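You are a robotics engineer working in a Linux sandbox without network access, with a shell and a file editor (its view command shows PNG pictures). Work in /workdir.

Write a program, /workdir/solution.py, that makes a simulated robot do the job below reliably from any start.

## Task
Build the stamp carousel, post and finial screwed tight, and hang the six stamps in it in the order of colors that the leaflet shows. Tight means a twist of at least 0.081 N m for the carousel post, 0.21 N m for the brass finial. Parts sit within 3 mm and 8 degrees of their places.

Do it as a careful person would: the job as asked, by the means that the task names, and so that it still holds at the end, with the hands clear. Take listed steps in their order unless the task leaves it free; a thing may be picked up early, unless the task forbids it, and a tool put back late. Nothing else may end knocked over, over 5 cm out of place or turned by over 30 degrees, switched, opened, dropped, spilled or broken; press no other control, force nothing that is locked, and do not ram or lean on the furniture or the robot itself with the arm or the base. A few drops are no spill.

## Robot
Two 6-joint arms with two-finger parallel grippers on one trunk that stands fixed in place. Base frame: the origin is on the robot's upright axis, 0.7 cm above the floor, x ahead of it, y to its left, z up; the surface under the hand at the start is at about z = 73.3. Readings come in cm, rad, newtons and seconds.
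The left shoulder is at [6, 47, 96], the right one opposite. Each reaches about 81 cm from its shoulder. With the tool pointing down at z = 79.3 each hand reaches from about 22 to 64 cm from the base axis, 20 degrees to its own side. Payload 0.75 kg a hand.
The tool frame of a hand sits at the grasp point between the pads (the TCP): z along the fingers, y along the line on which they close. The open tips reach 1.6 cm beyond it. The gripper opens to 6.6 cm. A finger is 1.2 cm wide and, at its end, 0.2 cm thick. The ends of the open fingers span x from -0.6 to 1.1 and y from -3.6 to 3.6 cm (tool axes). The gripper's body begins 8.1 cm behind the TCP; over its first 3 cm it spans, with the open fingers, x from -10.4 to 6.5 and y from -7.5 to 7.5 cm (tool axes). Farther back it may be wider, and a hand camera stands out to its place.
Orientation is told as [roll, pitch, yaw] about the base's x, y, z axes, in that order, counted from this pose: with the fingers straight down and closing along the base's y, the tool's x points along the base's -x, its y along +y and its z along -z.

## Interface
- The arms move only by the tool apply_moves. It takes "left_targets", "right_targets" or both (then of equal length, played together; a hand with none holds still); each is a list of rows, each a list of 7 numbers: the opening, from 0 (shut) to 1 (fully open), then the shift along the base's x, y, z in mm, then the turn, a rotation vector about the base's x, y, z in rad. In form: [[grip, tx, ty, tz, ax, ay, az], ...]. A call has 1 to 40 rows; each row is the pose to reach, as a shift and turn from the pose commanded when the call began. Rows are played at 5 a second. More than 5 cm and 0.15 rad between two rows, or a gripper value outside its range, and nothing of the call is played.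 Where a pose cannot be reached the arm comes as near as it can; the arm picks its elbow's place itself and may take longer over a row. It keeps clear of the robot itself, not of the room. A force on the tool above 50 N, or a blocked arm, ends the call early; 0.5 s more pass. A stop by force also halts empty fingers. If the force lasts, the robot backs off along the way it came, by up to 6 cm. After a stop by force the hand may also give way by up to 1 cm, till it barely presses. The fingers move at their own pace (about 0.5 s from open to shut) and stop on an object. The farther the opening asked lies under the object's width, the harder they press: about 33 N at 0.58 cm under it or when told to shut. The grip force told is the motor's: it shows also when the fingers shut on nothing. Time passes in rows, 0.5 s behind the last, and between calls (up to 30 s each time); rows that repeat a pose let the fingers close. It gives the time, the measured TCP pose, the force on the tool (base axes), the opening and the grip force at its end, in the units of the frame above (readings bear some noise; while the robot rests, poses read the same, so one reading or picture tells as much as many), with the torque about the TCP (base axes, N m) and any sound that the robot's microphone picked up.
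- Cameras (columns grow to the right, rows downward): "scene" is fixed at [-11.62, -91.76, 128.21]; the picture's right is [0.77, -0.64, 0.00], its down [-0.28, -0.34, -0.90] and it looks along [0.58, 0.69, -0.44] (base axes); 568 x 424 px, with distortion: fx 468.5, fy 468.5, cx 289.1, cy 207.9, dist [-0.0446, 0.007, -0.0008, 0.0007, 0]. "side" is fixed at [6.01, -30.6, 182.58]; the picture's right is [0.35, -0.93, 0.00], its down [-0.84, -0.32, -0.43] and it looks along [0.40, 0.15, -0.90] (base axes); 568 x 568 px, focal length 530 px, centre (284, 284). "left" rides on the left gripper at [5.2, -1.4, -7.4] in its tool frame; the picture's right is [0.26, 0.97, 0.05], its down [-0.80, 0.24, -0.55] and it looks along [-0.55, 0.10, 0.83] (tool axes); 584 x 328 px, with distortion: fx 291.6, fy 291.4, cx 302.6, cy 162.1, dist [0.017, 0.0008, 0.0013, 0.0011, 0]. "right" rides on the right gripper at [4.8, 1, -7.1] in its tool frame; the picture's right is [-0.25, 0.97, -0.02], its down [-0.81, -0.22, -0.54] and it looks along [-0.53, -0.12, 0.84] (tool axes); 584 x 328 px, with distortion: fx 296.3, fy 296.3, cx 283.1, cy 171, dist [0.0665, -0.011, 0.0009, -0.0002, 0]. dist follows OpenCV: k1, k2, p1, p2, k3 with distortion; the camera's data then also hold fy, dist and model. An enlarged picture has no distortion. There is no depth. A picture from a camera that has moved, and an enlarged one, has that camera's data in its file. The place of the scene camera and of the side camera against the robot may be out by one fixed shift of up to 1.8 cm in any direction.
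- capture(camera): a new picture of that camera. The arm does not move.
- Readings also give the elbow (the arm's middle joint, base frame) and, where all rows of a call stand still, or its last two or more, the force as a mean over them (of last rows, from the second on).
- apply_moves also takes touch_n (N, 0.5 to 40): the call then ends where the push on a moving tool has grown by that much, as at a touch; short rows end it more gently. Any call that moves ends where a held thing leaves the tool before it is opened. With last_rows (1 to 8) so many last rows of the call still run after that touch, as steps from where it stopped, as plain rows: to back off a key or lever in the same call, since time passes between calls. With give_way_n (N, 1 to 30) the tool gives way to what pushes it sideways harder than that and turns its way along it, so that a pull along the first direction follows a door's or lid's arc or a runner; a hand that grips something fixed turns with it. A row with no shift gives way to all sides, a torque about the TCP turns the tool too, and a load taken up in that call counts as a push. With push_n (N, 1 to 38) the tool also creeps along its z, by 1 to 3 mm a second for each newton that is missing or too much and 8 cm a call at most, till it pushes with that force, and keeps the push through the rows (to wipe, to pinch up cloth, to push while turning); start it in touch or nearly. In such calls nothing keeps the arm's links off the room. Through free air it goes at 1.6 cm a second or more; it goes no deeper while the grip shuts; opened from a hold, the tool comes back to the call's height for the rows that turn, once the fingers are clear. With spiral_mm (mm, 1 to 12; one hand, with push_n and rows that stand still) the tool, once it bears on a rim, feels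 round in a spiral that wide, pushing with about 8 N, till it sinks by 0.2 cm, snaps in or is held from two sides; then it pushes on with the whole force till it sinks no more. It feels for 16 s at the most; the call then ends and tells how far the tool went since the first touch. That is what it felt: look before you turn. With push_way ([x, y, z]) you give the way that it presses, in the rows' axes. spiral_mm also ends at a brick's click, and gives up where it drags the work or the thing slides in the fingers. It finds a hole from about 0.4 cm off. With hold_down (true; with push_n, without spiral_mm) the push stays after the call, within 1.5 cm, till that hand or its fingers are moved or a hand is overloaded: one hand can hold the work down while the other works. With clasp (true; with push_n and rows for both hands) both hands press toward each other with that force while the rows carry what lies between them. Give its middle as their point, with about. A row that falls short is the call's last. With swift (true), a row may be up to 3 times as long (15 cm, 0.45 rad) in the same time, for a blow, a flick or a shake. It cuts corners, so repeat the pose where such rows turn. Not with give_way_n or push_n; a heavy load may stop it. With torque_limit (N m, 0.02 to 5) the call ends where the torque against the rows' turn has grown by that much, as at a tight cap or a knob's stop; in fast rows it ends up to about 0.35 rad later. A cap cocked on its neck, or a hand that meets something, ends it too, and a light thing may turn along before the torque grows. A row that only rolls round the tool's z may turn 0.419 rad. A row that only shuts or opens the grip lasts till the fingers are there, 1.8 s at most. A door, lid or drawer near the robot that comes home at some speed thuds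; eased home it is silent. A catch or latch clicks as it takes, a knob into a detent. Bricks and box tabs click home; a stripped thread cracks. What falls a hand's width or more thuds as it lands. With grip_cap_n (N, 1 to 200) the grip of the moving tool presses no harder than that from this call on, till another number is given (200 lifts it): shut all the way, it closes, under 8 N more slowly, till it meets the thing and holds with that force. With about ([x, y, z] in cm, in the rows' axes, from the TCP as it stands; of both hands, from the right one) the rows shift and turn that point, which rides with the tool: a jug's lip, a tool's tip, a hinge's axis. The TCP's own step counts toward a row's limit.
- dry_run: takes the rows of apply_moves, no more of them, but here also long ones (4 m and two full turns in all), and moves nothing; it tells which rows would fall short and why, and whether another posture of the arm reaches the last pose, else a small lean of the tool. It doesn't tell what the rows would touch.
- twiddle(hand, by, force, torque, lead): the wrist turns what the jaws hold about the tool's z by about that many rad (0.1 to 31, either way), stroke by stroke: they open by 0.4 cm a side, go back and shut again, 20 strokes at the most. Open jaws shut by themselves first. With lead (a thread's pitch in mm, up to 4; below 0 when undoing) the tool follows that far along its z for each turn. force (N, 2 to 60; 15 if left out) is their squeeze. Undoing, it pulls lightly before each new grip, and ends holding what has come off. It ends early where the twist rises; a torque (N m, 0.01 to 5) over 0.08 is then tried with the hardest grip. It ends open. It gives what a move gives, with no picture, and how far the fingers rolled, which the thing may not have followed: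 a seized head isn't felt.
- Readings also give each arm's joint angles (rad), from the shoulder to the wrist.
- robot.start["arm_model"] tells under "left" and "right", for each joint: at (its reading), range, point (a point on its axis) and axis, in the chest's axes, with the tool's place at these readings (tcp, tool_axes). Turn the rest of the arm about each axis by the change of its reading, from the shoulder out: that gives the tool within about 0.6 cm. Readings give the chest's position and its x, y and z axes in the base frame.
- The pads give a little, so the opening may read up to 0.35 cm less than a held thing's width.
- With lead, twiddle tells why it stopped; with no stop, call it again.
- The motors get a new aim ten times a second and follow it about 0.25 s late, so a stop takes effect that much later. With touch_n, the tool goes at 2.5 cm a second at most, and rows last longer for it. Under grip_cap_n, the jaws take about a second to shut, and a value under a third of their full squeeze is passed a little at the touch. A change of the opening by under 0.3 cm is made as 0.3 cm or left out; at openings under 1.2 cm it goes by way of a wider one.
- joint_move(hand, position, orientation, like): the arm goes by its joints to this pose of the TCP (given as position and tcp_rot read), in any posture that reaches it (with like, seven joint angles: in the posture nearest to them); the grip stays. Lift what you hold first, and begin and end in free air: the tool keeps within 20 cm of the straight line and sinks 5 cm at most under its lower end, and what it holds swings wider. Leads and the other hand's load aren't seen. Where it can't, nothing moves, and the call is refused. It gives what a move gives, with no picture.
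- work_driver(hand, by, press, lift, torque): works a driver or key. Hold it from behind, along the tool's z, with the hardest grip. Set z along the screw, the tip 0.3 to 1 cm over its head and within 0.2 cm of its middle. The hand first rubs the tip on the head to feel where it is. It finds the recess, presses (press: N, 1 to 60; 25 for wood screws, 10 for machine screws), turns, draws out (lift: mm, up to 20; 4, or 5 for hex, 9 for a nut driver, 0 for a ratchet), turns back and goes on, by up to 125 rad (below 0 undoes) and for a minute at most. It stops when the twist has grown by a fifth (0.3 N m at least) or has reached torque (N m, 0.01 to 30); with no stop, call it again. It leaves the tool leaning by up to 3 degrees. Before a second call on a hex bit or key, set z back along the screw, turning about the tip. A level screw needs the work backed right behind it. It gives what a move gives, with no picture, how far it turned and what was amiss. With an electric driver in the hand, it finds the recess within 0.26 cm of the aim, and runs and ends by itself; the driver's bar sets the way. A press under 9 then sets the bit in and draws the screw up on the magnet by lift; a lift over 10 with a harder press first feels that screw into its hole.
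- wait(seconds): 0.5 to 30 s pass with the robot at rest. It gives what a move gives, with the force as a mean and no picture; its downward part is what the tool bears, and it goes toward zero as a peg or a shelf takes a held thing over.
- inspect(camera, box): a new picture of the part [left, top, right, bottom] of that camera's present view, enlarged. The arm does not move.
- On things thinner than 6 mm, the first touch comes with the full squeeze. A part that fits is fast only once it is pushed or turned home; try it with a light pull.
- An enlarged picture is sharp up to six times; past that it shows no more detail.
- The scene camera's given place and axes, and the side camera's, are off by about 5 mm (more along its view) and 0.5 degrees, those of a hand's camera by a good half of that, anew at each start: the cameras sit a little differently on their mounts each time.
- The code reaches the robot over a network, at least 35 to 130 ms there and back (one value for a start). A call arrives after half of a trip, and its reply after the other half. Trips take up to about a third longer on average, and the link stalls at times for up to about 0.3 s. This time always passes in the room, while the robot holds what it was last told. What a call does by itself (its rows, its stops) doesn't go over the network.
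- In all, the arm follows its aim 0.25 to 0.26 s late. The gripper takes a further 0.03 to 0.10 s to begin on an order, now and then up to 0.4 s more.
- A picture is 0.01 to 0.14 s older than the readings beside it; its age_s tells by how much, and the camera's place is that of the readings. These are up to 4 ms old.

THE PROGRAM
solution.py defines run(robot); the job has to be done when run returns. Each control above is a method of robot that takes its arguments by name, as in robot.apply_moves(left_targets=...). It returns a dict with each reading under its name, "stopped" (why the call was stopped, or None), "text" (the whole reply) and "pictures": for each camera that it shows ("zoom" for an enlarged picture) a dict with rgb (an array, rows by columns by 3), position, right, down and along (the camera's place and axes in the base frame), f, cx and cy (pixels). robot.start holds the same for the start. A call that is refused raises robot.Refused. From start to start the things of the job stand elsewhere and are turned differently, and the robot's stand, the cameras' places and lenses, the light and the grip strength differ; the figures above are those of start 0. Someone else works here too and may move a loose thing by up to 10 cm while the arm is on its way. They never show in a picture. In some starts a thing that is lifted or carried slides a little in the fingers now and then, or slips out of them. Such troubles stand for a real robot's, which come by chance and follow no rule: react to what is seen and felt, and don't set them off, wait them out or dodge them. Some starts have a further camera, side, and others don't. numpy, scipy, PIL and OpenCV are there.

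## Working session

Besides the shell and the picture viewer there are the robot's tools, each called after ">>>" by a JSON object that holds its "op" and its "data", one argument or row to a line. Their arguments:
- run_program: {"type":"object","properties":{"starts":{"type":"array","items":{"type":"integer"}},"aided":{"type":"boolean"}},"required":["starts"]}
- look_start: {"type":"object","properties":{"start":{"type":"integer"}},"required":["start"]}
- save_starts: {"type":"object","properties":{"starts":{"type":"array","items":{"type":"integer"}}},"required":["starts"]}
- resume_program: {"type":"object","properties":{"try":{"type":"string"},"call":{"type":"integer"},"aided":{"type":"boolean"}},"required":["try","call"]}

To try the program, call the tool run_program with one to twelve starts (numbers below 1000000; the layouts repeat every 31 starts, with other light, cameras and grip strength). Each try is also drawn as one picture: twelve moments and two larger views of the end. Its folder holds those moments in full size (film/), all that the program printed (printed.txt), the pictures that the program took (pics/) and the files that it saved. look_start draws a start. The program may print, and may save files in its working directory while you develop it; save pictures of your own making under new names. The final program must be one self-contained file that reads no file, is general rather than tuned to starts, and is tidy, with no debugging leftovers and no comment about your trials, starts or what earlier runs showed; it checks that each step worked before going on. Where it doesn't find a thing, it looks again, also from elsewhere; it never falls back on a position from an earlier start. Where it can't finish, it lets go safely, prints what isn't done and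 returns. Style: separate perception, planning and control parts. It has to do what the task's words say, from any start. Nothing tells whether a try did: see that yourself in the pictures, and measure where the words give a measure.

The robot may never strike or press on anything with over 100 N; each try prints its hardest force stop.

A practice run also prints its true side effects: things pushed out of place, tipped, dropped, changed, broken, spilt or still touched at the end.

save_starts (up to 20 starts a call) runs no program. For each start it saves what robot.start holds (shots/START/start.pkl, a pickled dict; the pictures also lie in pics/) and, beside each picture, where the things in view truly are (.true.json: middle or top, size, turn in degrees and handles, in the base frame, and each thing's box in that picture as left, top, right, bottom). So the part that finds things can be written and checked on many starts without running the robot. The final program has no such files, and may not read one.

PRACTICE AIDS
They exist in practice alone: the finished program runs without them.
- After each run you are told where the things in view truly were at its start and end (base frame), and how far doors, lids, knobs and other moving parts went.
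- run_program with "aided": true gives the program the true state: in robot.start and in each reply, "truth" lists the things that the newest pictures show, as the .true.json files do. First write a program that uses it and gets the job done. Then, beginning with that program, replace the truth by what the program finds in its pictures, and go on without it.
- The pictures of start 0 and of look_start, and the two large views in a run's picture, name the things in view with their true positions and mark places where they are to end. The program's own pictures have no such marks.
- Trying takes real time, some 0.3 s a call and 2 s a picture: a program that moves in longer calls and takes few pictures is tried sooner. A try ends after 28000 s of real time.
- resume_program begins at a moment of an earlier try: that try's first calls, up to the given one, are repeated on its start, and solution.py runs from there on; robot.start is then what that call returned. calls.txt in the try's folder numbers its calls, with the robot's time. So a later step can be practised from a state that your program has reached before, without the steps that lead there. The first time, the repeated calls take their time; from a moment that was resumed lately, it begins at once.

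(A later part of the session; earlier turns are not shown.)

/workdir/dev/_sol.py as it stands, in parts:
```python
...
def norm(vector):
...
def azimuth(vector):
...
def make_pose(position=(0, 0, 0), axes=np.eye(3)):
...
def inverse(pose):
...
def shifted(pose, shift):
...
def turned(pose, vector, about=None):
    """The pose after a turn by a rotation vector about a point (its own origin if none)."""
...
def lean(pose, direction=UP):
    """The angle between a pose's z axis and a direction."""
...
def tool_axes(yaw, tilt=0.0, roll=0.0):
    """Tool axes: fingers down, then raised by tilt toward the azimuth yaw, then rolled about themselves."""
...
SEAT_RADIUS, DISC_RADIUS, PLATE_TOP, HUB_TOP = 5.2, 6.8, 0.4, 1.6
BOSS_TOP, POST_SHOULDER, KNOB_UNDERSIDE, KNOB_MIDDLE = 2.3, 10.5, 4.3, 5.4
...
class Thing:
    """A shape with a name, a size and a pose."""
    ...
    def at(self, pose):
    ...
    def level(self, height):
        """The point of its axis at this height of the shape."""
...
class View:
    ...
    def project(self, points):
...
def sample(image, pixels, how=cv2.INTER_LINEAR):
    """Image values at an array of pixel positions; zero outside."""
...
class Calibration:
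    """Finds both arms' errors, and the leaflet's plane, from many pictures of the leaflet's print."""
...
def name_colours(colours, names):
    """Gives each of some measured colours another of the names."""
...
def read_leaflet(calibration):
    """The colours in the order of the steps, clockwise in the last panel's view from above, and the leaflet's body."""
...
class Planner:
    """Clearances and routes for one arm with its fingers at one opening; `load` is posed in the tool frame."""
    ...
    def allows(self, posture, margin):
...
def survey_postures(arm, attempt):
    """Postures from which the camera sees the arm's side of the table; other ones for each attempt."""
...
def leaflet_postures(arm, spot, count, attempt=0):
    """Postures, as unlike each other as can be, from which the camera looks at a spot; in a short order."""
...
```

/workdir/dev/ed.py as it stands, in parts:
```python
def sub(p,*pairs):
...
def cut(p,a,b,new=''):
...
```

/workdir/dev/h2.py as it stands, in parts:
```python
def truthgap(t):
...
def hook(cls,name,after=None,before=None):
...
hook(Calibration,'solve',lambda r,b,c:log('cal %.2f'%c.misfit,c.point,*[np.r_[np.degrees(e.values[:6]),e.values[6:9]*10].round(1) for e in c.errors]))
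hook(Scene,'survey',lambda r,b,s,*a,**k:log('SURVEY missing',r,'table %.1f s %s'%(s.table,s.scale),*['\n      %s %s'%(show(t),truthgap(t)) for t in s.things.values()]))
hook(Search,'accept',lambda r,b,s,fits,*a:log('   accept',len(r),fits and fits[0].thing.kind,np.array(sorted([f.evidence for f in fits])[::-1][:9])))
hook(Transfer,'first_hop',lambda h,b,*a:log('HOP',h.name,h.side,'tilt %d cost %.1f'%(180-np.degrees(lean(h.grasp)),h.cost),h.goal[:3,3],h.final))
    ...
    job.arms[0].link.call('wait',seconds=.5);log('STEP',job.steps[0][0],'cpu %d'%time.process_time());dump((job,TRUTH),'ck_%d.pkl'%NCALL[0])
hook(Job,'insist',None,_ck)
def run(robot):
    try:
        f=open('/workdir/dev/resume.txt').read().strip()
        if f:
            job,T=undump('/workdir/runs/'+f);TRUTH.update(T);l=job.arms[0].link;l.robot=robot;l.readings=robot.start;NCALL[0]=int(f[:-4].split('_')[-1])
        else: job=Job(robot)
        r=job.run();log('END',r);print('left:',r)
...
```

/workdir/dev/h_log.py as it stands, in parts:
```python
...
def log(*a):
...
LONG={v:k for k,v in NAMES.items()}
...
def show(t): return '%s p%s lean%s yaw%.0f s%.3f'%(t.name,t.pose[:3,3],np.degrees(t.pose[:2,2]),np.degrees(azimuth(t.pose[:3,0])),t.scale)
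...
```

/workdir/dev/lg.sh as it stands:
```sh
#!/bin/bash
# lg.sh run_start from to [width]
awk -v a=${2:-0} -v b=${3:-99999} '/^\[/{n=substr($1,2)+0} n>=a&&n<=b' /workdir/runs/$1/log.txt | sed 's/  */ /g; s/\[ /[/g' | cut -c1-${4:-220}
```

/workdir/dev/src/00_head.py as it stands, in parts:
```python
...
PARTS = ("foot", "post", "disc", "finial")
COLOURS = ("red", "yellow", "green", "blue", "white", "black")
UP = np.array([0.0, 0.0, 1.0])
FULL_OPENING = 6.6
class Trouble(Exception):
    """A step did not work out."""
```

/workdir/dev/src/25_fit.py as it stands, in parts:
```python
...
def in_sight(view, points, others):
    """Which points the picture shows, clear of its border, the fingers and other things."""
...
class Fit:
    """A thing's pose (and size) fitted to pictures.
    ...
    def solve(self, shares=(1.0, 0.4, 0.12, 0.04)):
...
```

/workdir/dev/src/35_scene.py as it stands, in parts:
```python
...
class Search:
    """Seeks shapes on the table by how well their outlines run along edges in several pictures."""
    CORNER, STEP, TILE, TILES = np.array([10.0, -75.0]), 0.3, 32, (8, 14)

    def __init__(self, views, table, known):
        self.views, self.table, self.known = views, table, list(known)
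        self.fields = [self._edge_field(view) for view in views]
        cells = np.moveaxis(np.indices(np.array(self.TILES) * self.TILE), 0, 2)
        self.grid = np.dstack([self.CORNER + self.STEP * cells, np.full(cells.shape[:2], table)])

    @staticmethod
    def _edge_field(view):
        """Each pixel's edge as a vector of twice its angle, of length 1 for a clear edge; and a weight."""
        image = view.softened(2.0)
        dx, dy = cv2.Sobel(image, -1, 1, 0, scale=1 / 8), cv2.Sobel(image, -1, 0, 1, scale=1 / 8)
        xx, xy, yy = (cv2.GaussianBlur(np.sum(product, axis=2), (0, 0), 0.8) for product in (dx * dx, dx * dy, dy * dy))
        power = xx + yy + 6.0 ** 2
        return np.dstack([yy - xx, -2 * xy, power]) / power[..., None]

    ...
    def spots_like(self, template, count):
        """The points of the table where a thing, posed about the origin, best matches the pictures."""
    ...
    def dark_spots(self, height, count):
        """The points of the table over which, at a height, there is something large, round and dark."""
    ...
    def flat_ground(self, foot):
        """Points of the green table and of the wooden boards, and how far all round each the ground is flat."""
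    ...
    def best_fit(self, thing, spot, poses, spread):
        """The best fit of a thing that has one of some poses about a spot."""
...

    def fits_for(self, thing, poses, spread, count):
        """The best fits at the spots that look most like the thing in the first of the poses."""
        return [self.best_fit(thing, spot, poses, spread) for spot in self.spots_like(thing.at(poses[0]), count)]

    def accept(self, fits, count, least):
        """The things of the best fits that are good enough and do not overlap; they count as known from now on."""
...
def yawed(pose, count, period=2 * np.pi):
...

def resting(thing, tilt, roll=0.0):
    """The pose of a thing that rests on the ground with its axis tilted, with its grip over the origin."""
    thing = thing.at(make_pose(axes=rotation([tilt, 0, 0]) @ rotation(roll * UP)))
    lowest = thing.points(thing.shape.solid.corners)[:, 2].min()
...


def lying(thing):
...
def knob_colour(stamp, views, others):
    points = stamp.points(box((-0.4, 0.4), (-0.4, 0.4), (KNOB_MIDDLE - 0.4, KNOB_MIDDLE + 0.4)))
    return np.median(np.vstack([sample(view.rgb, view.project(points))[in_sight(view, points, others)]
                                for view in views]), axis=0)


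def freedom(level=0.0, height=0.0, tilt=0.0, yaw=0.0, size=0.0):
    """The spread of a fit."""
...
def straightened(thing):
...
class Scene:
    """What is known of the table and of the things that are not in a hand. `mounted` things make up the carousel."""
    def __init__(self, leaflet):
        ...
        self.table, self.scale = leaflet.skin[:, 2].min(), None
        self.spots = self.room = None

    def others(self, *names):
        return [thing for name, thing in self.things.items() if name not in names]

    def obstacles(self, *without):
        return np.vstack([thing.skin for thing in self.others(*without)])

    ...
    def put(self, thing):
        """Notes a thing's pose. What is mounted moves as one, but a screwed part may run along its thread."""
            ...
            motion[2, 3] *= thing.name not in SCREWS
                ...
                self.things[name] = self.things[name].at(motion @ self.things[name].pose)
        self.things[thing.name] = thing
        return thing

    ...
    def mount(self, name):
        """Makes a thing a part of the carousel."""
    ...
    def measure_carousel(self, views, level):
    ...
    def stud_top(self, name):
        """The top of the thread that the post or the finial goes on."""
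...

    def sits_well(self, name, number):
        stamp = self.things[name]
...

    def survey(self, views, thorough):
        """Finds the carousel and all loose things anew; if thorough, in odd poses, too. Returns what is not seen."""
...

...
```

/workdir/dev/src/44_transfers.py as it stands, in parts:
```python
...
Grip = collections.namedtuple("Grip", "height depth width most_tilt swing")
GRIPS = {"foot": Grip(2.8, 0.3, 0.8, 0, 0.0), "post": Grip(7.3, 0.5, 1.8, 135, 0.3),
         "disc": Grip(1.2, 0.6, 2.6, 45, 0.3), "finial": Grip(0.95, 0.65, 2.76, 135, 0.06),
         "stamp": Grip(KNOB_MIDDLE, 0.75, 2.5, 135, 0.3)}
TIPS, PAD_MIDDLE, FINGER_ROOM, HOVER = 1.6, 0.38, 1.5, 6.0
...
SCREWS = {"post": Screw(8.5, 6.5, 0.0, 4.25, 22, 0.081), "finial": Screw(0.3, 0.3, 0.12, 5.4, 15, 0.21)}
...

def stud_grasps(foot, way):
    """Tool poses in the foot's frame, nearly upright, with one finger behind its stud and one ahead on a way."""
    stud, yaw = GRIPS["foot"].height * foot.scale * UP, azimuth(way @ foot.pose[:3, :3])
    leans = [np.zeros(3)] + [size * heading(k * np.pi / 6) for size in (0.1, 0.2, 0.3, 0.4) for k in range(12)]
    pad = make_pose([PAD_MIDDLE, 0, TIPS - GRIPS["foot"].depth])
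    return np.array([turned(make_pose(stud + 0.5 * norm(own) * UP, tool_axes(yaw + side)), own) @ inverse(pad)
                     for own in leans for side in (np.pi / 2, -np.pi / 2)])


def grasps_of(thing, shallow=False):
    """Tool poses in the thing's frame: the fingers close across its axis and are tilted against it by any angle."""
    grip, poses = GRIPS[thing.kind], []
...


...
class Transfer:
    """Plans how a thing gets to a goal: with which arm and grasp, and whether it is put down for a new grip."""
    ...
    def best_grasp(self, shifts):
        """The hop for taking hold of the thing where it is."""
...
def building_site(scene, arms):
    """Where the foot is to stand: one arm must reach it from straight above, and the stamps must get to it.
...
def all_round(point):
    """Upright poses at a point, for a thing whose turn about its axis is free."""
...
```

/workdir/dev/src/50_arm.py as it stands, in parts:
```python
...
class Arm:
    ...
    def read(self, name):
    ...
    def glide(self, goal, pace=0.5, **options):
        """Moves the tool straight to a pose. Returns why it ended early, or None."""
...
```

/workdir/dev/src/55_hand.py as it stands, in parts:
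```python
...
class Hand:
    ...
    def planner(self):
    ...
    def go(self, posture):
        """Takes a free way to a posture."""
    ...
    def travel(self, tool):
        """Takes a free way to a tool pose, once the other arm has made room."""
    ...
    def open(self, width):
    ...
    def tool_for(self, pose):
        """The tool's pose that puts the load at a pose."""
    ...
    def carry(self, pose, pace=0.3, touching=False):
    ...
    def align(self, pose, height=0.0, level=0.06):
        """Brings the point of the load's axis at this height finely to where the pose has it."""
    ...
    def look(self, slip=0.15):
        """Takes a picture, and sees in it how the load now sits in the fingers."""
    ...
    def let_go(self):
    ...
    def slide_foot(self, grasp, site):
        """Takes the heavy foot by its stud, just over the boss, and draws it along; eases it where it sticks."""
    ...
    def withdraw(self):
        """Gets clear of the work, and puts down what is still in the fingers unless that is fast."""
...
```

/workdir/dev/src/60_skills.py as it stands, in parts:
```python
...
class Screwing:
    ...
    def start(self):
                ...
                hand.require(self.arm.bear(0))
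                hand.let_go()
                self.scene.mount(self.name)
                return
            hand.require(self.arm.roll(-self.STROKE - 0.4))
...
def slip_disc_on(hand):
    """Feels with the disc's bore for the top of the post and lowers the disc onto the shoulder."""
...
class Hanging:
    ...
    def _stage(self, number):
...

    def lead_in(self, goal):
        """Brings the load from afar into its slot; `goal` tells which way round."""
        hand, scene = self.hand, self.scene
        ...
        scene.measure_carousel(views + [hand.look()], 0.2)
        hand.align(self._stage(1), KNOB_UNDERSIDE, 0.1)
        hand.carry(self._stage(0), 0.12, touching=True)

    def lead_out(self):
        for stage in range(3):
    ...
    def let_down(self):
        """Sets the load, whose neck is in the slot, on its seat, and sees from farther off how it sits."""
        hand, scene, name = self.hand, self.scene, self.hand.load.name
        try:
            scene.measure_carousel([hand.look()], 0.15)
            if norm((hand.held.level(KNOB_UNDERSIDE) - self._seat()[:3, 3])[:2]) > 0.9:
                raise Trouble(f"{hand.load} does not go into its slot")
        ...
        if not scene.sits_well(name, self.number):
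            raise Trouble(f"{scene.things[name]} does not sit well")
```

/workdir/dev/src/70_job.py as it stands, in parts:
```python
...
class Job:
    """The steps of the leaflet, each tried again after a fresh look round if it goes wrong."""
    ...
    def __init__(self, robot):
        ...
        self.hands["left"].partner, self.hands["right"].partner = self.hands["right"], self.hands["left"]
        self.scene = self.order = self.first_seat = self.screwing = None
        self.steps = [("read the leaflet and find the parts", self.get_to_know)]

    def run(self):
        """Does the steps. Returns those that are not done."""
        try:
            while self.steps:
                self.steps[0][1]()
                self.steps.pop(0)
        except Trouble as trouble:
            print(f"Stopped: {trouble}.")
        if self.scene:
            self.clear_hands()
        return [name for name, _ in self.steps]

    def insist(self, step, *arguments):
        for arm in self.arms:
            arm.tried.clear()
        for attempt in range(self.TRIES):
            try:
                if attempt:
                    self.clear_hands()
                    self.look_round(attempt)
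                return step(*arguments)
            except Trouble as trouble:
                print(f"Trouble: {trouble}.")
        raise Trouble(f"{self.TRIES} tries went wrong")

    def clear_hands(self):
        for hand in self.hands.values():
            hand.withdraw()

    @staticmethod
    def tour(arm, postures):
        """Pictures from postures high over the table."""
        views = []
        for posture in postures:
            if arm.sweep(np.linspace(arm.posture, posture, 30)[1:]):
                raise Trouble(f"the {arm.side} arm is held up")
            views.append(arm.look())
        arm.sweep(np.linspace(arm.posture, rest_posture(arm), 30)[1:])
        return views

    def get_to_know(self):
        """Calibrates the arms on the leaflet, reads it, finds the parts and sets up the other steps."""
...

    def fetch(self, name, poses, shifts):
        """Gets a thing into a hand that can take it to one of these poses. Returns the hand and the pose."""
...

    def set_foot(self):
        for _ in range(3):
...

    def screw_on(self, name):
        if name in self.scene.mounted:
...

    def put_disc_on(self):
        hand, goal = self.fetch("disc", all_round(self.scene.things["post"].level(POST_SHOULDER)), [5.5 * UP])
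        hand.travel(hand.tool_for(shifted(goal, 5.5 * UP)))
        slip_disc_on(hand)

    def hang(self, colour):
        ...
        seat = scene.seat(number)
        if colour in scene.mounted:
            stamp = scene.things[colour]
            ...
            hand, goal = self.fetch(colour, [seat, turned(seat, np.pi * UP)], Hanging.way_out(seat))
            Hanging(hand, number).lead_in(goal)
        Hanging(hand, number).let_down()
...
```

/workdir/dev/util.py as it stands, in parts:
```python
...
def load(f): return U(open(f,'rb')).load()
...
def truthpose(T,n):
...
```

```bash
cd /workdir/dev && sed -n 110,169p src/15_shapes.py; ./lg.sh 033_start13 178 195 170; echo; ./lg.sh 033_start13 248 263 170; echo;  ./lg.sh 033_start20 160 172 170
```

```text
SHAPES = {
    "foot": Shape(lathe((6.25, 0), (6.2, 0.75), (5.0, 1.3), (1.5, 1.6)), lathe((1.38, 1.6), (1.2, BOSS_TOP)),
                  lathe((0.4, BOSS_TOP), (0.4, 2.9), (0.29, 3.1))),
    "post": Shape(lathe((0.9, 0), (0.9, POST_SHOULDER - 0.08), (0.82, POST_SHOULDER)),
                  lathe((0.4, POST_SHOULDER), (0.4, 12.6), (0.29, 12.8)), lathe((0.42, 0))),
    "disc": Shape(loft(disc_outline(), [(1, 0), (1, PLATE_TOP)]), lathe((1.3, PLATE_TOP), (1.3, HUB_TOP)),
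                  lathe((0.43, HUB_TOP)), lathe((0.43, 0))),
    "finial": Shape(lathe((0.9, 0), (0.9, 0.3)), lathe((1.38, 0.3), (1.38, 1.45), (1.12, 1.75), (0.2, 2.0)),
                    lathe((0.42, 0))),
    "stamp": Shape(slab(4.36, 1.96, 0.32, 1.68), lathe((0.5, 2.2), (0.5, KNOB_UNDERSIDE)), KNOB,
                   faint=[slab(4.2, 1.8, 0, 0.3), slab(3.9, 2.0, 0.45, 1.55), lathe((0.8, 1.7), (0.5, 2.2))]),
    "knob": Shape(KNOB),
    "leaflet": Shape(loft([(-15, 0), (-5.3, -16.7), (15, 0)], [(1, z) for z in np.linspace(0, 42, 22)])),
}


class Thing:
    """A shape with a name, a size and a pose."""

    def __init__(self, name, scale=1.0, pose=None):
        self.name, self.scale, self.pose = name, scale, pose
        self.kind = "stamp" if name in COLOURS else name
        self.shape = SHAPES[self.kind]

    def __str__(self):
        return f"the {self.name} stamp" if self.kind == "stamp" else f"the {self.name}"

    def at(self, pose):
        return Thing(self.name, self.scale, pose)

    def points(self, own):
        return place(self.pose, np.asarray(own) * self.scale)

    def own(self, points):
        return place(inverse(self.pose), points) / self.scale

    def level(self, height):
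        """The point of its axis at this height of the shape."""
        return self.points(UP * height)

    @property
    def middle(self):
        return self.level(self.shape.height / 2)

    @property
    def skin(self):
        return self.points(self.shape.skin)

    @property
    def reach(self):
        return self.scale * np.hypot(self.shape.radius, self.shape.height / 2)

    def hides(self, eye, points, margin):
        return self.shape.solid.hides(self.own(eye), self.own(points), margin)

    def overlaps(self, other):
        return min(a.shape.solid.distance(a.own(np.vstack([b.skin, b.middle]))).min()
                   for a, b in ((self, other), (other, self))) < -0.35


[178] go right [0.71 0.75 1.16 0.02 0.93 2.09] [-1. 0.2 1.9]
[180] fit q0.74 s0.6 foot p[51.83 -6.36 75.25] lean[0. 0.] yaw-15 s0.949 d [-0.6 0.4 0.8] vsT [-5 -1 3] Tyaw 20 tilt 0
[181] move err [-0.4 0.1 1.9] right p[50.96 -7.61 82.3 ] lean[11.94 11.77] F[-15. -12.5 3.9] M[-0.3 0.22 0.06] w1.71 g0
[182] move err [-0.4 0.5 1.6] right p[51.6 -6.94 79.4 ] lean[12.02 12.02] F[-15.4 -13.5 4.5] M[-0.17 0.32 -0.01] w1.71 g0
[184] fit q0.73 s1.0 foot p[51.85 -6.36 75.24] lean[0. 0.] yaw-15 s0.949 d [0.2 0.1 -0.1] vsT [-4 -1 3] Tyaw 20 tilt 0
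[187] settle True 3 [0.5 -0.2 0.8]
[188] move err [-0.2 -0.1 2.5] right p[51.68 -7.02 79.11] lean[12.12 11.54] F[-14.5 -13. 5. ] M[-0.2 0.34 0.01] w1.71 g0
[189] move err [0.6 -0.2 0.1] right p[51.75 -7.03 79.18] lean[12.36 11.47] F[8.4 6.8 -8.1] M[0.05 -0.19 0.01] w1.71 g0
[190] shut -0.08 right p[51.71 -7.03 79.17] lean[12.28 11.43] F[7.6 6.5 -1.6] M[-0.08 0.19 -0.01] w0.68 g33
[191] move err [3.8 -2.1 0.7] right p[50.55 -7.51 79.24] lean[12.35 11.48] F[20.7 15. -0.5] M[-0.18 0.22 0.03] w0.68 g33
[192] reply apply_moves {} {'stopped': 'stopped in row 4 (right hand): the held thing left the tool; the commanded pose is now the measured one'}
[192] TROUBLE the right arm stopped: stopped in row 4 (right hand): the held thing left the tool; the commanded pose is now the measured one

[248] move err [0.4 -0.6 1.8] right p[49.47 -7.45 82.42] lean[14.43 8.6 ] F[-14. -12.2 2.3] M[-0.29 0.2 0.05] w1.71 g0
[249] move err [0.3 -0.2 1. ] right p[50.22 -6.96 79.47] lean[14.68 8.7 ] F[-13.2 -11.6 4.6] M[-0.13 0.33 -0.01] w1.71 g0
[251] fit q0.75 s0.8 foot p[50.59 -7.09 75.2 ] lean[0. 0.] yaw1 s0.949 d [0. 0.2 -0.7] vsT [-3 -3 3] Tyaw 21 tilt 0
[252] settle True 1 [0.2 -0.4 -0.7]
[253] move err [0.1 0. 3.9] right p[50.22 -6.95 79.17] lean[14.74 8.75] F[4.7 6.5 12. ] M[-0.49 0.48 0.01] w1.75 g0
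[254] move err [-0.7 -1. -0.6] right p[50.15 -7.06 79.17] lean[14.73 8.56] F[17.8 16. -5.7] M[-0.26 0.12 0.02] w1.67 g0
[255] shut -0.04 right p[50.15 -7.06 79.18] lean[14.73 8.56] F[11.3 9.9 -1.5] M[0.1 -0.21 0.06] w0.72 g33
[256] move err [3.3 -2.2 0.4] right p[49.02 -7.4 79.26] lean[14.76 8.49] F[19.3 14.6 -0.8] M[-0.2 0.28 -0.04] w0.72 g33
[257] move err [4. -2.4 1. ] right p[47.56 -7.64 79.33] lean[14.99 8.66] F[18.1 13.8 -0.6] M[-0.24 0.27 -0.01] w0.68 g33
[258] move err [3.8 -2.2 0.9] right p[46.01 -7.85 79.31] lean[15.06 8.81] F[17.1 13.9 -0.1] M[-0.26 0.21 0.02] w0.68 g32
[259] move err [3.9 -2.4 0.9] right p[44.48 -8.09 79.32] lean[14.96 8.83] F[16.6 12. -1.9] M[-0.28 0.26 -0.02] w0.68 g33
[260] move err [4.4 -2.1 0.7] right p[43.01 -8.29 79.3 ] lean[15.09 8.76] F[16.2 13.1 0.2] M[-0.27 0.23 -0.04] w0.68 g33
[261] reply apply_moves {} {'stopped': 'stopped in row 4 (right hand): the held thing left the tool; the commanded pose is now the measured one'}
[261] TROUBLE the right arm stopped: stopped in row 4 (right hand): the held thing left the tool; the commanded pose is now the measured one

[161] fit q0.77 s0.5 foot p[48.06 -8.92 73.15] lean[0. 0.] yaw1 s1.044 d [0.3 -0.9 0.6] vsT [-3 -5 -3] Tyaw 50 tilt 0
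[162] move err [-1.3 -1. 0.2] right p[46.86 -9.29 80.41] lean[14.42 8.39] F[-14. -14.5 4. ] M[-0.27 0.31 -0.06] w1.83 g0
[163] move err [-0.6 -0.2 2. ] right p[47.69 -8.77 77.73] lean[14.41 8.5 ] F[-13.8 -13.6 4.7] M[-0.2 0.32 -0.07] w1.83 g0
[165] fit q0.74 s0.9 foot p[48.05 -8.93 73.16] lean[0. 0.] yaw0 s1.044 d [-0.1 -0. 0.1] vsT [-4 -5 -3] Tyaw 50 tilt 0
[168] settle True 3 [0.7 0.5 0.6]
[169] move err [1.1 0.4 4.8] right p[47.92 -8.65 77.62] lean[14.64 9.06] F[-19.8 -17.8 7.9] M[0.1 -0.11 0.05] w1.86 g2
[170] move err [0.9 0.1 1.6] right p[48.01 -8.64 77.84] lean[14.64 8.95] F[-4.9 -4.2 -6.2] M[0.36 -0.25 0. ] w1.83 g0
[171] TROUBLE the fingers missed the foot
```

```bash
cd /workdir/dev && cat util.py; echo ------; cat t12.py; echo ------; cat t11.py; echo -----; cat h_foot.py; echo -----; cat h_mess.py; cat build.sh; ls /workdir/runs | awk -F_ '{print $1}' | uniq -c | tail -12
```

```text
import sys,pickle,glob,os,types,time
src=''.join(open(f).read() for f in sorted(glob.glob('/workdir/dev/src/*.py')))
open('/workdir/dev/_sol.py','w').write(src) if (not os.path.exists('/workdir/dev/_sol.py') or open('/workdir/dev/_sol.py').read()!=src) else None
sys.path.insert(0,'/workdir/dev')
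import _sol
from _sol import *
from mont import mont
np.set_printoptions(precision=2,suppress=True,linewidth=200)
class U(pickle.Unpickler):
    def find_class(s,m,n): return getattr(_sol,n) if m.startswith('<') else super().find_class(m,n)
def load(f): return U(open(f,'rb')).load()
def bgr(v): return cv2.cvtColor(v.rgb,cv2.COLOR_RGB2BGR)
def draw(v,things,im=None,k=1,col=(255,0,255)):
    v.carried=[]
    im=cv2.resize(bgr(v),None,fx=k,fy=k,interpolation=cv2.INTER_CUBIC) if im is None else im
    for t in things:
        if t.pose is None or not v.shows(t.middle,-t.reach): continue
        p=EdgeProbes(v,t,[o for o in things if o is not t and o.pose is not None],200)
        for u,o in zip(p.pixels,p.outline): cv2.circle(im,tuple(np.round(((u+.5)*k-.5)*16).astype(int)),10,col if o else (255,255,0),-1,cv2.LINE_AA,4)
    return im
def crop(v,things,t,px=400,f=1.15):
    v.carried=[]
    u=v.project(t.middle);h=f*t.reach*v.focal[0]/norm(t.middle-v.eye);k=px/(2*h)
    M=np.array([[k,0,px/2-k*u[0]],[0,k,px/2-k*u[1]]]);im=cv2.warpAffine(bgr(v),M,(px,px),flags=cv2.INTER_CUBIC)
    for t in things:
        if t.pose is None or not v.shows(t.middle,-t.reach): continue
        p=EdgeProbes(v,t,[o for o in things if o is not t and o.pose is not None],200)
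        for x,o in zip(p.pixels,p.outline): cv2.circle(im,tuple(np.round((M@np.r_[x,1])*16).astype(int)),14,(255,0,255) if o else (255,255,0),-1,cv2.LINE_AA,4)
    return im
NAMES={'carousel foot':'foot','carousel post':'post','stamp holder disc':'disc','brass finial':'finial',**{c+' office stamp':c for c in COLOURS}}
Thing.__setstate__=lambda s,x:s.__init__(*x)
STARTS=[0,2,5,9,11,13,14,18,21,23,26,29]
def data(n): return load('/workdir/runs/020_start%d/data.pkl'%n)
LONG={v:k for k,v in NAMES.items()}

def truthpose(T,n):
    t=T[LONG[n]];return np.array(t['centre'])
View.carried=[]
------
from util import *
A=data(0)[3];IM=[]
def tilt(P): return int(round(180-np.degrees(lean(P))))
def bs(sc,A):
    try: return building_site(sc,A)
    except Trouble: print('NOSITE');return sc.things['foot'].level(0)
for n in list(map(int,sys.argv[1:])) or STARTS:
    o,th,d=pickle.load(open('/tmp/sc%d.pkl'%n,'rb'));sc=Scene(Thing(*th['leaflet']));sc.__dict__.update(d);sc.things={k:Thing(*v) for k,v in th.items()}
    im=cv2.cvtColor(cv2.resize((np.minimum(sc.room,8)*15+60*(sc.room>0)).astype(np.uint8).reshape(64,112),None,fx=4,fy=4,interpolation=0),8)
    def px(p): return tuple(((p[:2]-Search.CORNER)/.3)[::-1].astype(int))
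    for p in sc.obstacles(): cv2.circle(im,px(p),0,(0,255,255))
    t0=time.time();site=bs(sc,A);f=sc.things['foot'];out='%d foot%s->%s'%(n,f.level(0)[:2].round(),site[:2].round());cv2.circle(im,px(site),21,(255,0,255))
    def go(name,poses,shifts):
        global out
        out+=' | '+name[:3]
        for k in range(4):
            try: h=Transfer(sc,A,sc.things[name]).first_hop(poses,shifts)
            except Trouble: out+=' FAIL';sc.things[name].pose=poses[0];break
            out+=' %s%d:%.1f'%(h.side[0],tilt(h.grasp),h.cost);sc.things[name].pose=h.goal
            if h.final: break
            cv2.circle(im,px(sc.things[name].middle),5,(0,0,255))
        if name!='foot': sc.mounted.append(name)
    def at(p): return [shifted(x,p) for x in yawed(np.eye(4),12)]
    way=site-f.level(0)
    if norm(way)>1:
        try: h=Transfer(sc,A,f,hooks_of(f,way)).best_grasp([way/2,way]);out+=' %s%d:%.1f'%(h.side[0],tilt(h.grasp),h.cost)
        except Trouble: out+=' NOHOOK'
    f.pose=shifted(f.pose,way);go('post',at(f.level(BOSS_TOP)),[5*UP]);go('disc',at(sc.things['post'].level(POST_SHOULDER)),[5*UP]);go('finial',at(sc.things['disc'].level(HUB_TOP)),[4*UP])
    k0=max(range(6),key=lambda k:norm(sc.seat(k)[:3,3]-A[0].kinematics.shoulder))-1
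    for k,c in enumerate(o):
        s=sc.seat(k0+k);go(c,[s,turned(s,np.pi*UP)],[2.8*s[:3,1]+.7*UP,3.2*s[:3,1]+3*UP])
    print(out,'%.0fs'%(time.time()-t0));IM.append(im[::-1,::-1])
mont(IM,'../view/a.png',4)
------
from util import *
cv2.setNumThreads(1)
for n in list(map(int,sys.argv[1:])) or STARTS:
    c,S,T,A=data(n);A=A or data(0)[3];t0=time.time();o,L=read_leaflet(c);sc=Scene(L);m=sc.survey(S)
    pickle.dump((o,{k:(t.name,t.scale,t.pose) for k,t in sc.things.items()},{k:v for k,v in sc.__dict__.items() if k!='things'}),open('/tmp/sc%d.pkl'%n,'wb'))
    print(n,'%.0fs'%(time.time()-t0),m,' '.join('%s %.1f/%d'%(k[:3],norm(t.middle-truthpose(T,k)),np.degrees(lean(t.pose))-T[LONG[k]]['tilt']) for k,t in sc.things.items() if k in LONG))
-----

def _so(self,name): self.set_foot();self.steps[1:]=[]
Job.screw_on=_so
-----

# practice only: scatter the things, then take survey pictures
import re
_dice=np.random.default_rng(int(re.search(r'start(\d+)',os.getcwd()).group(1)))
def _scatter(job):
    sc=job.scene;first=[v for v in VIEWS[-14:]];job.set_foot();foot=sc.things['foot'].level(0)
    for k,n in enumerate(['post','finial']+list(_dice.permutation(COLOURS)[:3])):
        try:
            t=sc.things[n];T=Transfer(sc,job.arms,t)
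            if k<2:
                parks=T._parks(np.eye(4),sc.things['foot'].points(lathe((10,0))[0]));spot=max([p.pose[:3,3] for p in parks[:48]],key=lambda s:s[0])
            else: spot=foot+(5.2,6.5,9)[k-2]*heading(_dice.uniform(-.3,.3)+(2,.2,1.1)[k-2])
            tilt=(.5,_dice.choice([1.2,1.6,2.2]),.05,.3,.5)[k];h=(1.5,4,6,6,6)[k]
            poses=[shifted(p,spot+h*UP) for p in yawed(resting(t,tilt,_dice.uniform(0,3)),12)]
            hop=T._direct([Berth(T,t.pose,T.LIFT)],[Berth(T,p,[]) for p in poses]);hand=job.hands[hop.side]
            hand.pick(n,hop.grasp);hand.travel(hand.tool_for(hop.goal));hand.load=None;hand.open(6);hand.move(shifted(hand.arm.pose,6*UP));hand.rest()
        except Exception as e: log('scatter failed',n,repr(e));job.clear_hands()
    views=[]
    for turn in range(2):
        for hand in job.hands.values():
            hand.open(FULL_OPENING)
            for q in survey_postures(hand.arm,turn):
                if hand.planner().allows(q,2.5): hand.go(q);views.append(hand.look())
            hand.rest()
    log('MESS',brief(*PARTS,*COLOURS));dump((job,first,views,TRUTH),'mess.pkl');job.arms[0].pause();dump((job,TRUTH),'ck_%d.pkl'%NCALL[0]);job.steps[1:]=[]
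Job.screw_on=lambda self,name:_scatter(self)
#!/bin/bash
# usage: build.sh [extra files appended]
cd /workdir/dev; cat src/*.py "$@" > /workdir/solution.py; python3 -m py_compile /workdir/solution.py && wc -l /workdir/solution.py
      1 022
      1 023
      4 024
      4 025
      1 026
      6 027
      4 028
      2 029
      6 030
      4 031
      1 032
      6 033
```

```bash
cd /workdir/dev && cat ed.py && cat src/00_head.py && cat > /tmp/e1.py <<'EOF'
import sys;sys.path.insert(0,'/workdir/dev')
from ed import *
p='/workdir/dev/src/35_scene.py'
s=open(p).read()
i=s.index('    def survey(self, views, thorough):')
s=s[:i].rstrip()+'''


class Survey:
    """Finds the carousel and the loose things in pictures from high over the table, and notes them in the scene."""

    def __init__(self, scene, views):
        self.scene, self.views = scene, views
        self.search = Search(views, scene.table, [scene.things["leaflet"]])

    def run(self, thorough):
        """Returns the names of what is not seen. If thorough, it seeks things in odd places and poses, too."""
        scene = self.scene
        if not self._find_carousel():
            return ["foot"]
        loose = [Thing(name, scene.scale) for name in PARTS + COLOURS if name not in scene.mounted]
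        scene.things = {name: scene.things[name] for name in ["leaflet", *scene.mounted]}
        self.search = search = Search(self.views, scene.table, scene.others())
        for kind, least, usual, odd in (("disc", 0.42, self._discs, self._odd_discs),
                                        ("stamp", 0.36, self._stamps, self._odd_stamps),
                                        ("post", 0.38, self._posts, self._odd_posts),
                                        ("finial", 0.42, self._finials, self._odd_finials)):
            wanted = [thing for thing in loose if thing.kind == kind]
            if wanted:
                fits = [search.fit_near(scene.last_seen[own.name]) for own in wanted if own.name in scene.last_seen]
                fits += usual(*wanted)
                if thorough:
                    fits += [fit for fit in odd(*wanted) if fit.evidence > least and self._is_new(fit)]
                self._note(search.accept(fits, len(wanted), least), [thing.name for thing in wanted])
        scene.spots, scene.room = search.flat_ground(scene.things["foot"])
        return [thing.name for thing in loose if thing.name not in scene.things]

    def _is_new(self, fit):
        """Whether the edges that a fit lies on were not yet there before the work began."""
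        before = Fit(fit.thing, self.scene.first_views, freedom(0.2, 0.2), count=70).solve((1.0, 0.2))
        return before.quality < 0.65 * fit.quality

    def _note(self, found, names):
        scene = self.scene
        if found and found[0].kind == "stamp":
            names = name_colours([knob_colour(own, self.views, [other for other in self.search.known if other is not own])
                                  for own in found], names)
        for name, own in zip(names, found):
            thing = scene.put(Thing(name, scene.scale, own.pose))
            if name in SCREWS and lean(thing.pose) < 0.25:
                scene.put(straightened(thing))
                if name == scene.next_part and norm(thing.level(0.3) - scene.stud_top(name)) < 0.7:
                    scene.mount(name)

    def _find_carousel(self):
        scene, search = self.scene, self.search
        if scene.next_part == "disc" and "disc" not in scene.things:
            fit = search.best_fit(Thing("disc", scene.scale), scene.things["post"].level(POST_SHOULDER), DISC_TURNS,
                                  freedom(0.5, 0.2, yaw=0.15))
            if fit.evidence > 0.42:
                scene.mount(scene.put(fit.thing).name)
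        thing, poses, spread, spots, least = Thing("foot"), [np.eye(4)], freedom(0.8, 0.6, size=0.05), [], 0.58
        if scene.scale:
            thing, least = (scene.things["disc"], 0.3) if "disc" in scene.mounted else (scene.things["foot"], 0.42)
            spots = [np.r_[thing.pose[:2, 3], scene.table]]
            poses = [turned(shifted(thing.pose, -spots[0]), yaw * UP) for yaw in (-0.3, 0, 0.3)]
            spread = freedom(0.8, 0.2, yaw=0.1)
        spots += search.dark_spots(poses[0][2, 3] + 0.6, 3)
        for found in search.accept([search.best_fit(thing, spot, poses, spread) for spot in spots], 1, least):
            scene.scale = scene.put(found).scale
            scene.table = scene.things["foot"].pose[2, 3]
            return True
        return False

    def _discs(self, disc):
        return [self.search.best_fit(disc, spot + 0.4 * UP, DISC_TURNS, freedom(0.8, 0.4, 0.04, 0.15))
                for spot in self.search.dark_spots(0.7, 3)]

    def _odd_discs(self, disc):
        return [self.search.best_fit(disc, spot + 0.9 * UP, DISC_TURNS, freedom(1.2, 0.8, 0.15, 0.15))
                for spot in self.search.dark_spots(0.7, 3)]

    def _by_knobs(self, stamps, height, poses, spread):
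        """Fits of a stamp at the spots where a knob seems to be."""
        stamp = stamps[0]
        middle = stamp.at(poses[0]).level(KNOB_MIDDLE) + height * UP
        knob = Thing("knob", stamp.scale, make_pose(middle - KNOB_MIDDLE * stamp.scale * UP))
        return [self.search.best_fit(stamp, spot + height * UP, poses, spread)
                for spot in self.search.spots_like(knob, len(stamps) + 2)]

    def _stamps(self, *stamps):
        return (self._by_knobs(stamps, 0.3, yawed(np.eye(4), 4, np.pi), freedom(0.3, 0.4, yaw=0.35))
                + self._by_knobs(stamps, 0.3, yawed(lying(stamps[0]), 12), freedom(0.4, 0.3, 0.03, 0.25)))

    def _odd_stamps(self, *stamps):
        askew = [pose for tilt, roll in ((1.25, 0), (1.8, 0), (1.75, np.pi / 2))
                 for pose in yawed(resting(stamps[0], tilt, roll), 12)]
        fits = self._by_knobs(stamps, 1.2, yawed(np.eye(4), 4, np.pi), freedom(0.4, 0.4, 0.15, 0.35))
        for poses in (askew, askew[::-1]):
            fits += self._by_knobs(stamps, 0.3, poses, freedom(0.5, 0.5, 0.15, 0.25))
        if "disc" in self.scene.mounted:
            fits += [self.search.best_fit(stamps[0], 0.6 * seat[:3, 1], [seat], freedom(0.5, 0.15, 0.03, 0.2))
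                     for seat in map(self.scene.seat, range(6))]
        return fits

    def _on_its_stud(self, part):
        if part.name != self.scene.next_part:
            return []
        return [self.search.fit_near(part.at(make_pose(self.scene.stud_top(part.name) - 0.3 * UP)))]

    def _posts(self, post):
        return self.search.fits_for(post, [make_pose(0.4 * UP)], freedom(0.3, 0.4), 3)

    def _odd_posts(self, post):
        fits = self._on_its_stud(post)
        for pose in yawed(shifted(lying(post), 0.3 * UP), 18, np.pi):
            fits += self.search.fits_for(post, yawed(pose, 2), freedom(0.7, 0.4, 0.05, 0.08), 3)
        return fits

    def _finials(self, finial):
        return self.search.fits_for(finial, [make_pose(0.4 * UP)], freedom(0.3, 0.4, 0.25), 3)

    def _odd_finials(self, finial):
        scene, fits, heights = self.scene, self._on_its_stud(finial), [0.4]
        if "disc" in scene.mounted:
            heights.append(scene.things["disc"].level(PLATE_TOP)[2] - scene.table)
        for height in heights:
            poses = [make_pose(height * UP), shifted(resting(finial, np.pi), height * UP)]
            fits += self.search.fits_for(finial, poses, freedom(0.3, 0.4, 0.25), 3)
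            for pose in yawed(shifted(lying(finial), height * UP), 6, np.pi):
                fits += self.search.fits_for(finial, yawed(pose, 2), freedom(0.3, 0.4, 0.05, 0.25), 2)
        return fits


'''
open(p,'w').write(s)
sub(p,('''    def fits_for(self, thing, poses, spread, count):''','''    def fit_near(self, thing):
        return self.best_fit(thing, np.zeros(3), [thing.pose], freedom(0.3, 0.2, 0.03 * (lean(thing.pose) > 0.01), 0.1))

    def fits_for(self, thing, poses, spread, count):'''),
('''def resting(thing, tilt, roll=0.0):''','''DISC_TURNS = yawed(np.eye(4), 4, np.pi / 3)


def resting(thing, tilt, roll=0.0):'''),
('''    return np.median(np.vstack([sample(view.rgb, view.project(points))[in_sight(view, points, others)]
                                for view in views]), axis=0)''','''    seen = np.vstack([sample(view.rgb, view.project(points))[in_sight(view, points, others)] for view in views])
    return np.median(seen, axis=0) if len(seen) else np.full(3, 128.0)'''),
('''        self.spots = self.room = None
''','''        self.spots = self.room = None
        self.last_seen, self.first_views = {}, []

    @property
    def next_part(self):
        return next((name for name in PARTS if name not in self.mounted), None)
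'''),
('''        self.things[thing.name] = thing
        return thing''','''        self.things[thing.name] = self.last_seen[thing.name] = thing
        return thing'''),
('''    def sits_well(self, name, number):''','''    def is_in_slot(self, name, number):
        return norm(self.things[name].level(0) - self.seat(number)[:3, 3]) < 2.5

    def sits_well(self, name, number):'''))

p='/workdir/dev/src/44_transfers.py'
cut(p,'def stud_grasps','def grasps_of','''def stud_grasps(foot, way):
    """Tool poses in the foot's frame, just over the boss, with one finger behind the stud and one ahead on a way."""
    depth, across, poses = GRIPS["foot"].depth, azimuth(way @ foot.pose[:3, :3]) + np.pi / 2, []
    for tilt, skew in itertools.product(np.radians(np.arange(-56, 57, 8)), (0.0, -0.35, 0.35)):
        height = BOSS_TOP * foot.scale + 0.2 + depth * (np.cos(tilt) + abs(np.sin(tilt)))
        poses += yawed(make_pose(height * UP, tool_axes(across + skew, tilt))
                       @ inverse(make_pose([PAD_MIDDLE, 0, TIPS - depth])), 2)
    return np.array(poses)


''')
sub(p,('"foot": Grip(2.8, 0.3, 0.8, 0, 0.0)','"foot": Grip(2.8, 0.5, 0.8, 0, 0.0)'))

p='/workdir/dev/src/60_skills.py'
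sub(p,('''        hand.align(self._stage(1), KNOB_UNDERSIDE, 0.1)
        hand.carry(self._stage(0), 0.12, touching=True)
''','''        hand.align(self._stage(1), KNOB_UNDERSIDE, 0.1)
'''),
('''    def lead_in(self, goal):
        """Brings the load from afar into its slot; `goal` tells which way round."""''','''    def bring(self, goal):
        """Brings the load from afar to the mouth of its slot; `goal` tells which way round."""'''),
('''        """Sets the load, whose neck is in the slot, on its seat, and sees from farther off how it sits."""''',
'''        """Leads the load along the slot, sets it on its seat, and sees from farther off how it sits."""'''),
('''        try:
            scene.measure_carousel([hand.look()], 0.15)''','''        try:
            hand.carry(self._stage(0), 0.12, touching=True)
            scene.measure_carousel([hand.look()], 0.15)'''),
('''        hand.let_go()
        scene.mount(name)
        views = [hand.look()]''','''        hand.let_go()
        views = [hand.look()]'''),
('''does not sit well")
''','''does not sit well")
        scene.mount(name)
'''))

p='/workdir/dev/src/70_job.py'
cut(p,'    def run(self):','    @staticmethod','''    def run(self):
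        """Does the steps, and goes on with the other stamps if one can't be hung. Returns the steps not done."""
        failed = []
        while self.steps:
            title, name, step = self.steps[0]
            if not self.insist(step, name):
                if name not in COLOURS:
                    break
                failed.append(title)
            self.steps.pop(0)
        if self.scene and not any(self.attempt(self.clear_hands) for _ in range(3)):
            failed.append("get the hands clear")
        return failed + [title for title, _, _ in self.steps]

    @staticmethod
    def attempt(action, *arguments):
        """Whether the action ran to its end."""
        try:
            action(*arguments)
        except Exception as trouble:
            print(f"{type(trouble).__name__}: {trouble}.")
            return False
        return True

    def insist(self, step, name):
        for arm in self.arms:
            arm.tried.clear()
        return any(self.attempt(self.try_step, step, name, number) for number in range(self.TRIES))

    def try_step(self, step, name, number):
        if self.scene and (number or name not in self.scene.things):
            self.clear_hands()
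            self.look_round([name], number)
        step(name)

    def clear_hands(self):
        for hand in self.hands.values():
            hand.withdraw()

''')
cut(p,'    def get_to_know','    def fetch','''    def read(self, _):
        """Calibrates the arms on the leaflet and reads the order of the colours."""
        for arm in self.arms:
            arm.glide(shifted(arm.pose, (arm.kinematics.shoulder[2] + 10 - arm.pose[2, 3]) * UP), 1.0)
            self.tour(arm, [])
        views, spot = [], np.array([69.0, -5.0, 87.0])
        for arm in self.arms:
            views += self.tour(arm, leaflet_postures(arm, spot, 10))
        calibration = Calibration(views, [arm.errors for arm in self.arms]).solve()
        self.order, leaflet = read_leaflet(calibration)
        self.scene = Scene(leaflet)
        for hand in self.hands.values():
            hand.scene = self.scene
        self.steps += [(f"hang the {colour} stamp", colour, self.hang) for colour in self.order]

    def look_round(self, needed, number):
        """Finds everything anew; looks from more places, and for odd poses, if something is lost or in doubt."""
        scene, views = self.scene, []
        doubtful = number > 1 or (number and any(name not in scene.things for name in needed))
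        for turn in range(3):
            for hand in self.hands.values():
                hand.open(FULL_OPENING)
                for posture in survey_postures(hand.arm, max(number - 1, 0) + turn):
                    if hand.planner().allows(posture, Planner.MARGIN):
                        hand.go(posture)
                        views.append(hand.look())
                hand.rest()
            missing = Survey(scene, views).run(thorough=doubtful or turn > 0)
            if not missing:
                break
        if set(missing) & {"foot", *needed}:
            raise Trouble("not found: " + ", ".join(str(Thing(name)) for name in missing))
        scene.first_views = scene.first_views or views

''')
cut(p,'    def set_foot','    def screw_on','''    def set_foot(self, name):
        """Slides the foot to where the arms can build on it."""
        for _ in range(3):
            foot = self.scene.things[name]
            if self.site is None or norm(self.site - foot.level(0)) > 2.5:
                self.site = building_site(self.scene, self.arms)
            way = self.site - foot.level(0)
            if norm(way) < 2.5:
                return
            hop = Transfer(self.scene, self.arms, foot, stud_grasps(foot, way)).best_grasp([way / 2, way])
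            self.hands[hop.side].slide_foot(hop.grasp, self.site)
        raise Trouble("the foot does not come into reach")

''')
sub(p,('self.set_foot()','self.set_foot("foot")'),
('''        self.scene = self.order = self.first_seat = self.screwing = None
        self.steps = [("read the leaflet and find the parts", self.get_to_know)]''','''        self.scene = self.order = self.site = self.first_seat = self.screwing = None
        self.steps = [("read the leaflet", "leaflet", self.read), ("get the foot into reach", "foot", self.set_foot),
                      ("screw the post tight", "post", self.screw_on), ("put the disc on", "disc", self.put_on),
                      ("screw the finial tight", "finial", self.screw_on)]'''),
('''    def put_disc_on(self):
        hand, goal = self.fetch("disc", all_round(self.scene.things["post"].level(POST_SHOULDER)), [5.5 * UP])
        hand.travel(hand.tool_for(shifted(goal, 5.5 * UP)))
        slip_disc_on(hand)''','''    def put_on(self, name):
        if name not in self.scene.mounted:
            hand, goal = self.fetch(name, all_round(self.scene.things["post"].level(POST_SHOULDER)), [5.5 * UP])
            hand.travel(hand.tool_for(shifted(goal, 5.5 * UP)))
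            slip_disc_on(hand)'''),
('if colour in scene.mounted:','if scene.is_in_slot(colour, number):'),
('.lead_in(goal)','.bring(goal)'))
sub('/workdir/dev/h2.py',("hook(Scene,'survey',lambda r,b,s,*a,**k:log('SURVEY missing',r,'table %.1f s %s'%(s.table,s.scale),*['\\n      %s %s'%(show(t),truthgap(t)) for t in s.things.values()]))",
"hook(Survey,'run',lambda r,b,s,*a,**k:log('SURVEY missing',r,'table %.1f s %s'%(s.scene.table,s.scene.scale),*['\\n      %s %s'%(show(t),truthgap(t)) for t in s.scene.things.values()]))"),
("hook(Job,'insist',None,_ck)","""hook(Job,'insist',None,_ck)
def _att(action,*a):
    try: action(*a)
    except Trouble as t: print('Trouble',t);return False
    except Exception: log('Error',traceback.format_exc());print('ERR');return False
    return True
Job.attempt=staticmethod(_att)"""))
EOF
python3 /tmp/e1.py && ./build.sh h_log.py h2.py
cat > t13.py <<'EOF'
from util import *
cv2.setNumThreads(1)
_acc=Search.accept
def acc(s,fits,n,least):
    r=_acc(s,fits,n,least)
    if fits: EV.append('%s%s'%(fits[0].thing.kind[:3],np.array(sorted([f.evidence for f in fits if f.thing in r])[::-1])))
    rest=[f.evidence for f in fits if not any(map(f.thing.overlaps,s.known))]
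    if rest: EV[-1]+='/%.2f'%max(rest)
    return r
Search.accept=acc
for n in map(int,sys.argv[1:]):
    job,first,views,T=load('/workdir/runs/033_start%d/mess.pkl'%n);sc=job.scene;sc.first_views=first;sc.last_seen=dict(sc.things)
    for V in (views[:14],views):
        EV=[];t0=time.time();ls=dict(sc.last_seen);m=Survey(sc,V).run(True);sc.last_seen=ls
        print(n,len(V),'%.0fs'%(time.time()-t0),[(k,T[LONG[k]]['centre']) for k in m],' '.join('%s %.1f/%d/%d'%(k[:3],norm(t.middle-truthpose(T,k)),np.degrees(lean(t.pose)),T[LONG[k]]['tilt']) for k,t in sc.things.items() if k in LONG));print('    ',*EV,flush=True)
EOF
export OMP_NUM_THREADS=1 OPENBLAS_NUM_THREADS=1; python3 -c "import util"; (python3 t13.py 12 15 16 > /tmp/a.txt 2>&1 & python3 t13.py 20 22 > /tmp/b.txt 2>&1; wait); cat /tmp/a.txt /tmp/b.txt
```

```text
def sub(p,*pairs):
    s=open(p).read()
    for a,b in pairs:
        assert a in s,(p,a);s=s.replace(a,b)
    open(p,'w').write(s)
def cut(p,a,b,new=''):
    s=open(p).read();i=s.index(a);j=s.index(b,i) if b else len(s);open(p,'w').write(s[:i]+new+s[j:])
"""Builds the stamp carousel and hangs the six stamps in the leaflet's order of colours.

The file has five parts: geometry, perception, planning, control and the job itself.
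Lengths are in cm, angles in rad, poses are 4 x 4 matrices in the base frame.
"""
import collections
import contextlib
import copy
import functools
import itertools

import cv2
import numpy as np
from scipy.ndimage import distance_transform_edt
from scipy.optimize import least_squares, linear_sum_assignment
from scipy.spatial import ConvexHull, cKDTree
from scipy.spatial.transform import Rotation

SIDES = ("left", "right")
OUTWARD = {"left": 1.0, "right": -1.0}
PARTS = ("foot", "post", "disc", "finial")
COLOURS = ("red", "yellow", "green", "blue", "white", "black")
UP = np.array([0.0, 0.0, 1.0])
FULL_OPENING = 6.6


class Trouble(Exception):
    """A step did not work out."""


2439 /workdir/solution.py
Traceback (most recent call last):
  File "/workdir/dev/t13.py", line 12, in <module>
    job,first,views,T=load('/workdir/runs/033_start%d/mess.pkl'%n);sc=job.scene;sc.first_views=first;sc.last_seen=dict(sc.things)
                      ~~~~^^^^^^^^^^^^^^^^^^^^^^^^^^^^^^^^^^^^^^^^
  File "/workdir/dev/util.py", line 11, in load
    def load(f): return U(open(f,'rb')).load()
                        ~~~~~~~~~~~~~~~~~~~~^^
AttributeError: 'Job' object has no attribute '<lambda>'
Traceback (most recent call last):
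  File "/workdir/dev/t13.py", line 12, in <module>
    job,first,views,T=load('/workdir/runs/033_start%d/mess.pkl'%n);sc=job.scene;sc.first_views=first;sc.last_seen=dict(sc.things)
                      ~~~~^^^^^^^^^^^^^^^^^^^^^^^^^^^^^^^^^^^^^^^^
  File "/workdir/dev/util.py", line 11, in load
    def load(f): return U(open(f,'rb')).load()
                        ~~~~~~~~~~~~~~~~~~~~^^
AttributeError: 'Job' object has no attribute '<lambda>'
```

```bash
cd /workdir/dev && sed -i 's/^cv2.setNumThreads(1)$/cv2.setNumThreads(1);setattr(Job,"<lambda>",print);Job.put_disc_on=Job.get_to_know=print/' t13.py; export OMP_NUM_THREADS=1 OPENBLAS_NUM_THREADS=1; (python3 t13.py 12 15 16 > /tmp/a.txt 2>&1 & python3 t13.py 20 22 > /tmp/b.txt 2>&1; wait); cat /tmp/a.txt /tmp/b.txt
```

```text
Still running in the background as job /tmp/bash_jobs.1000/b8d4b259e5bf (pid 7855).
```

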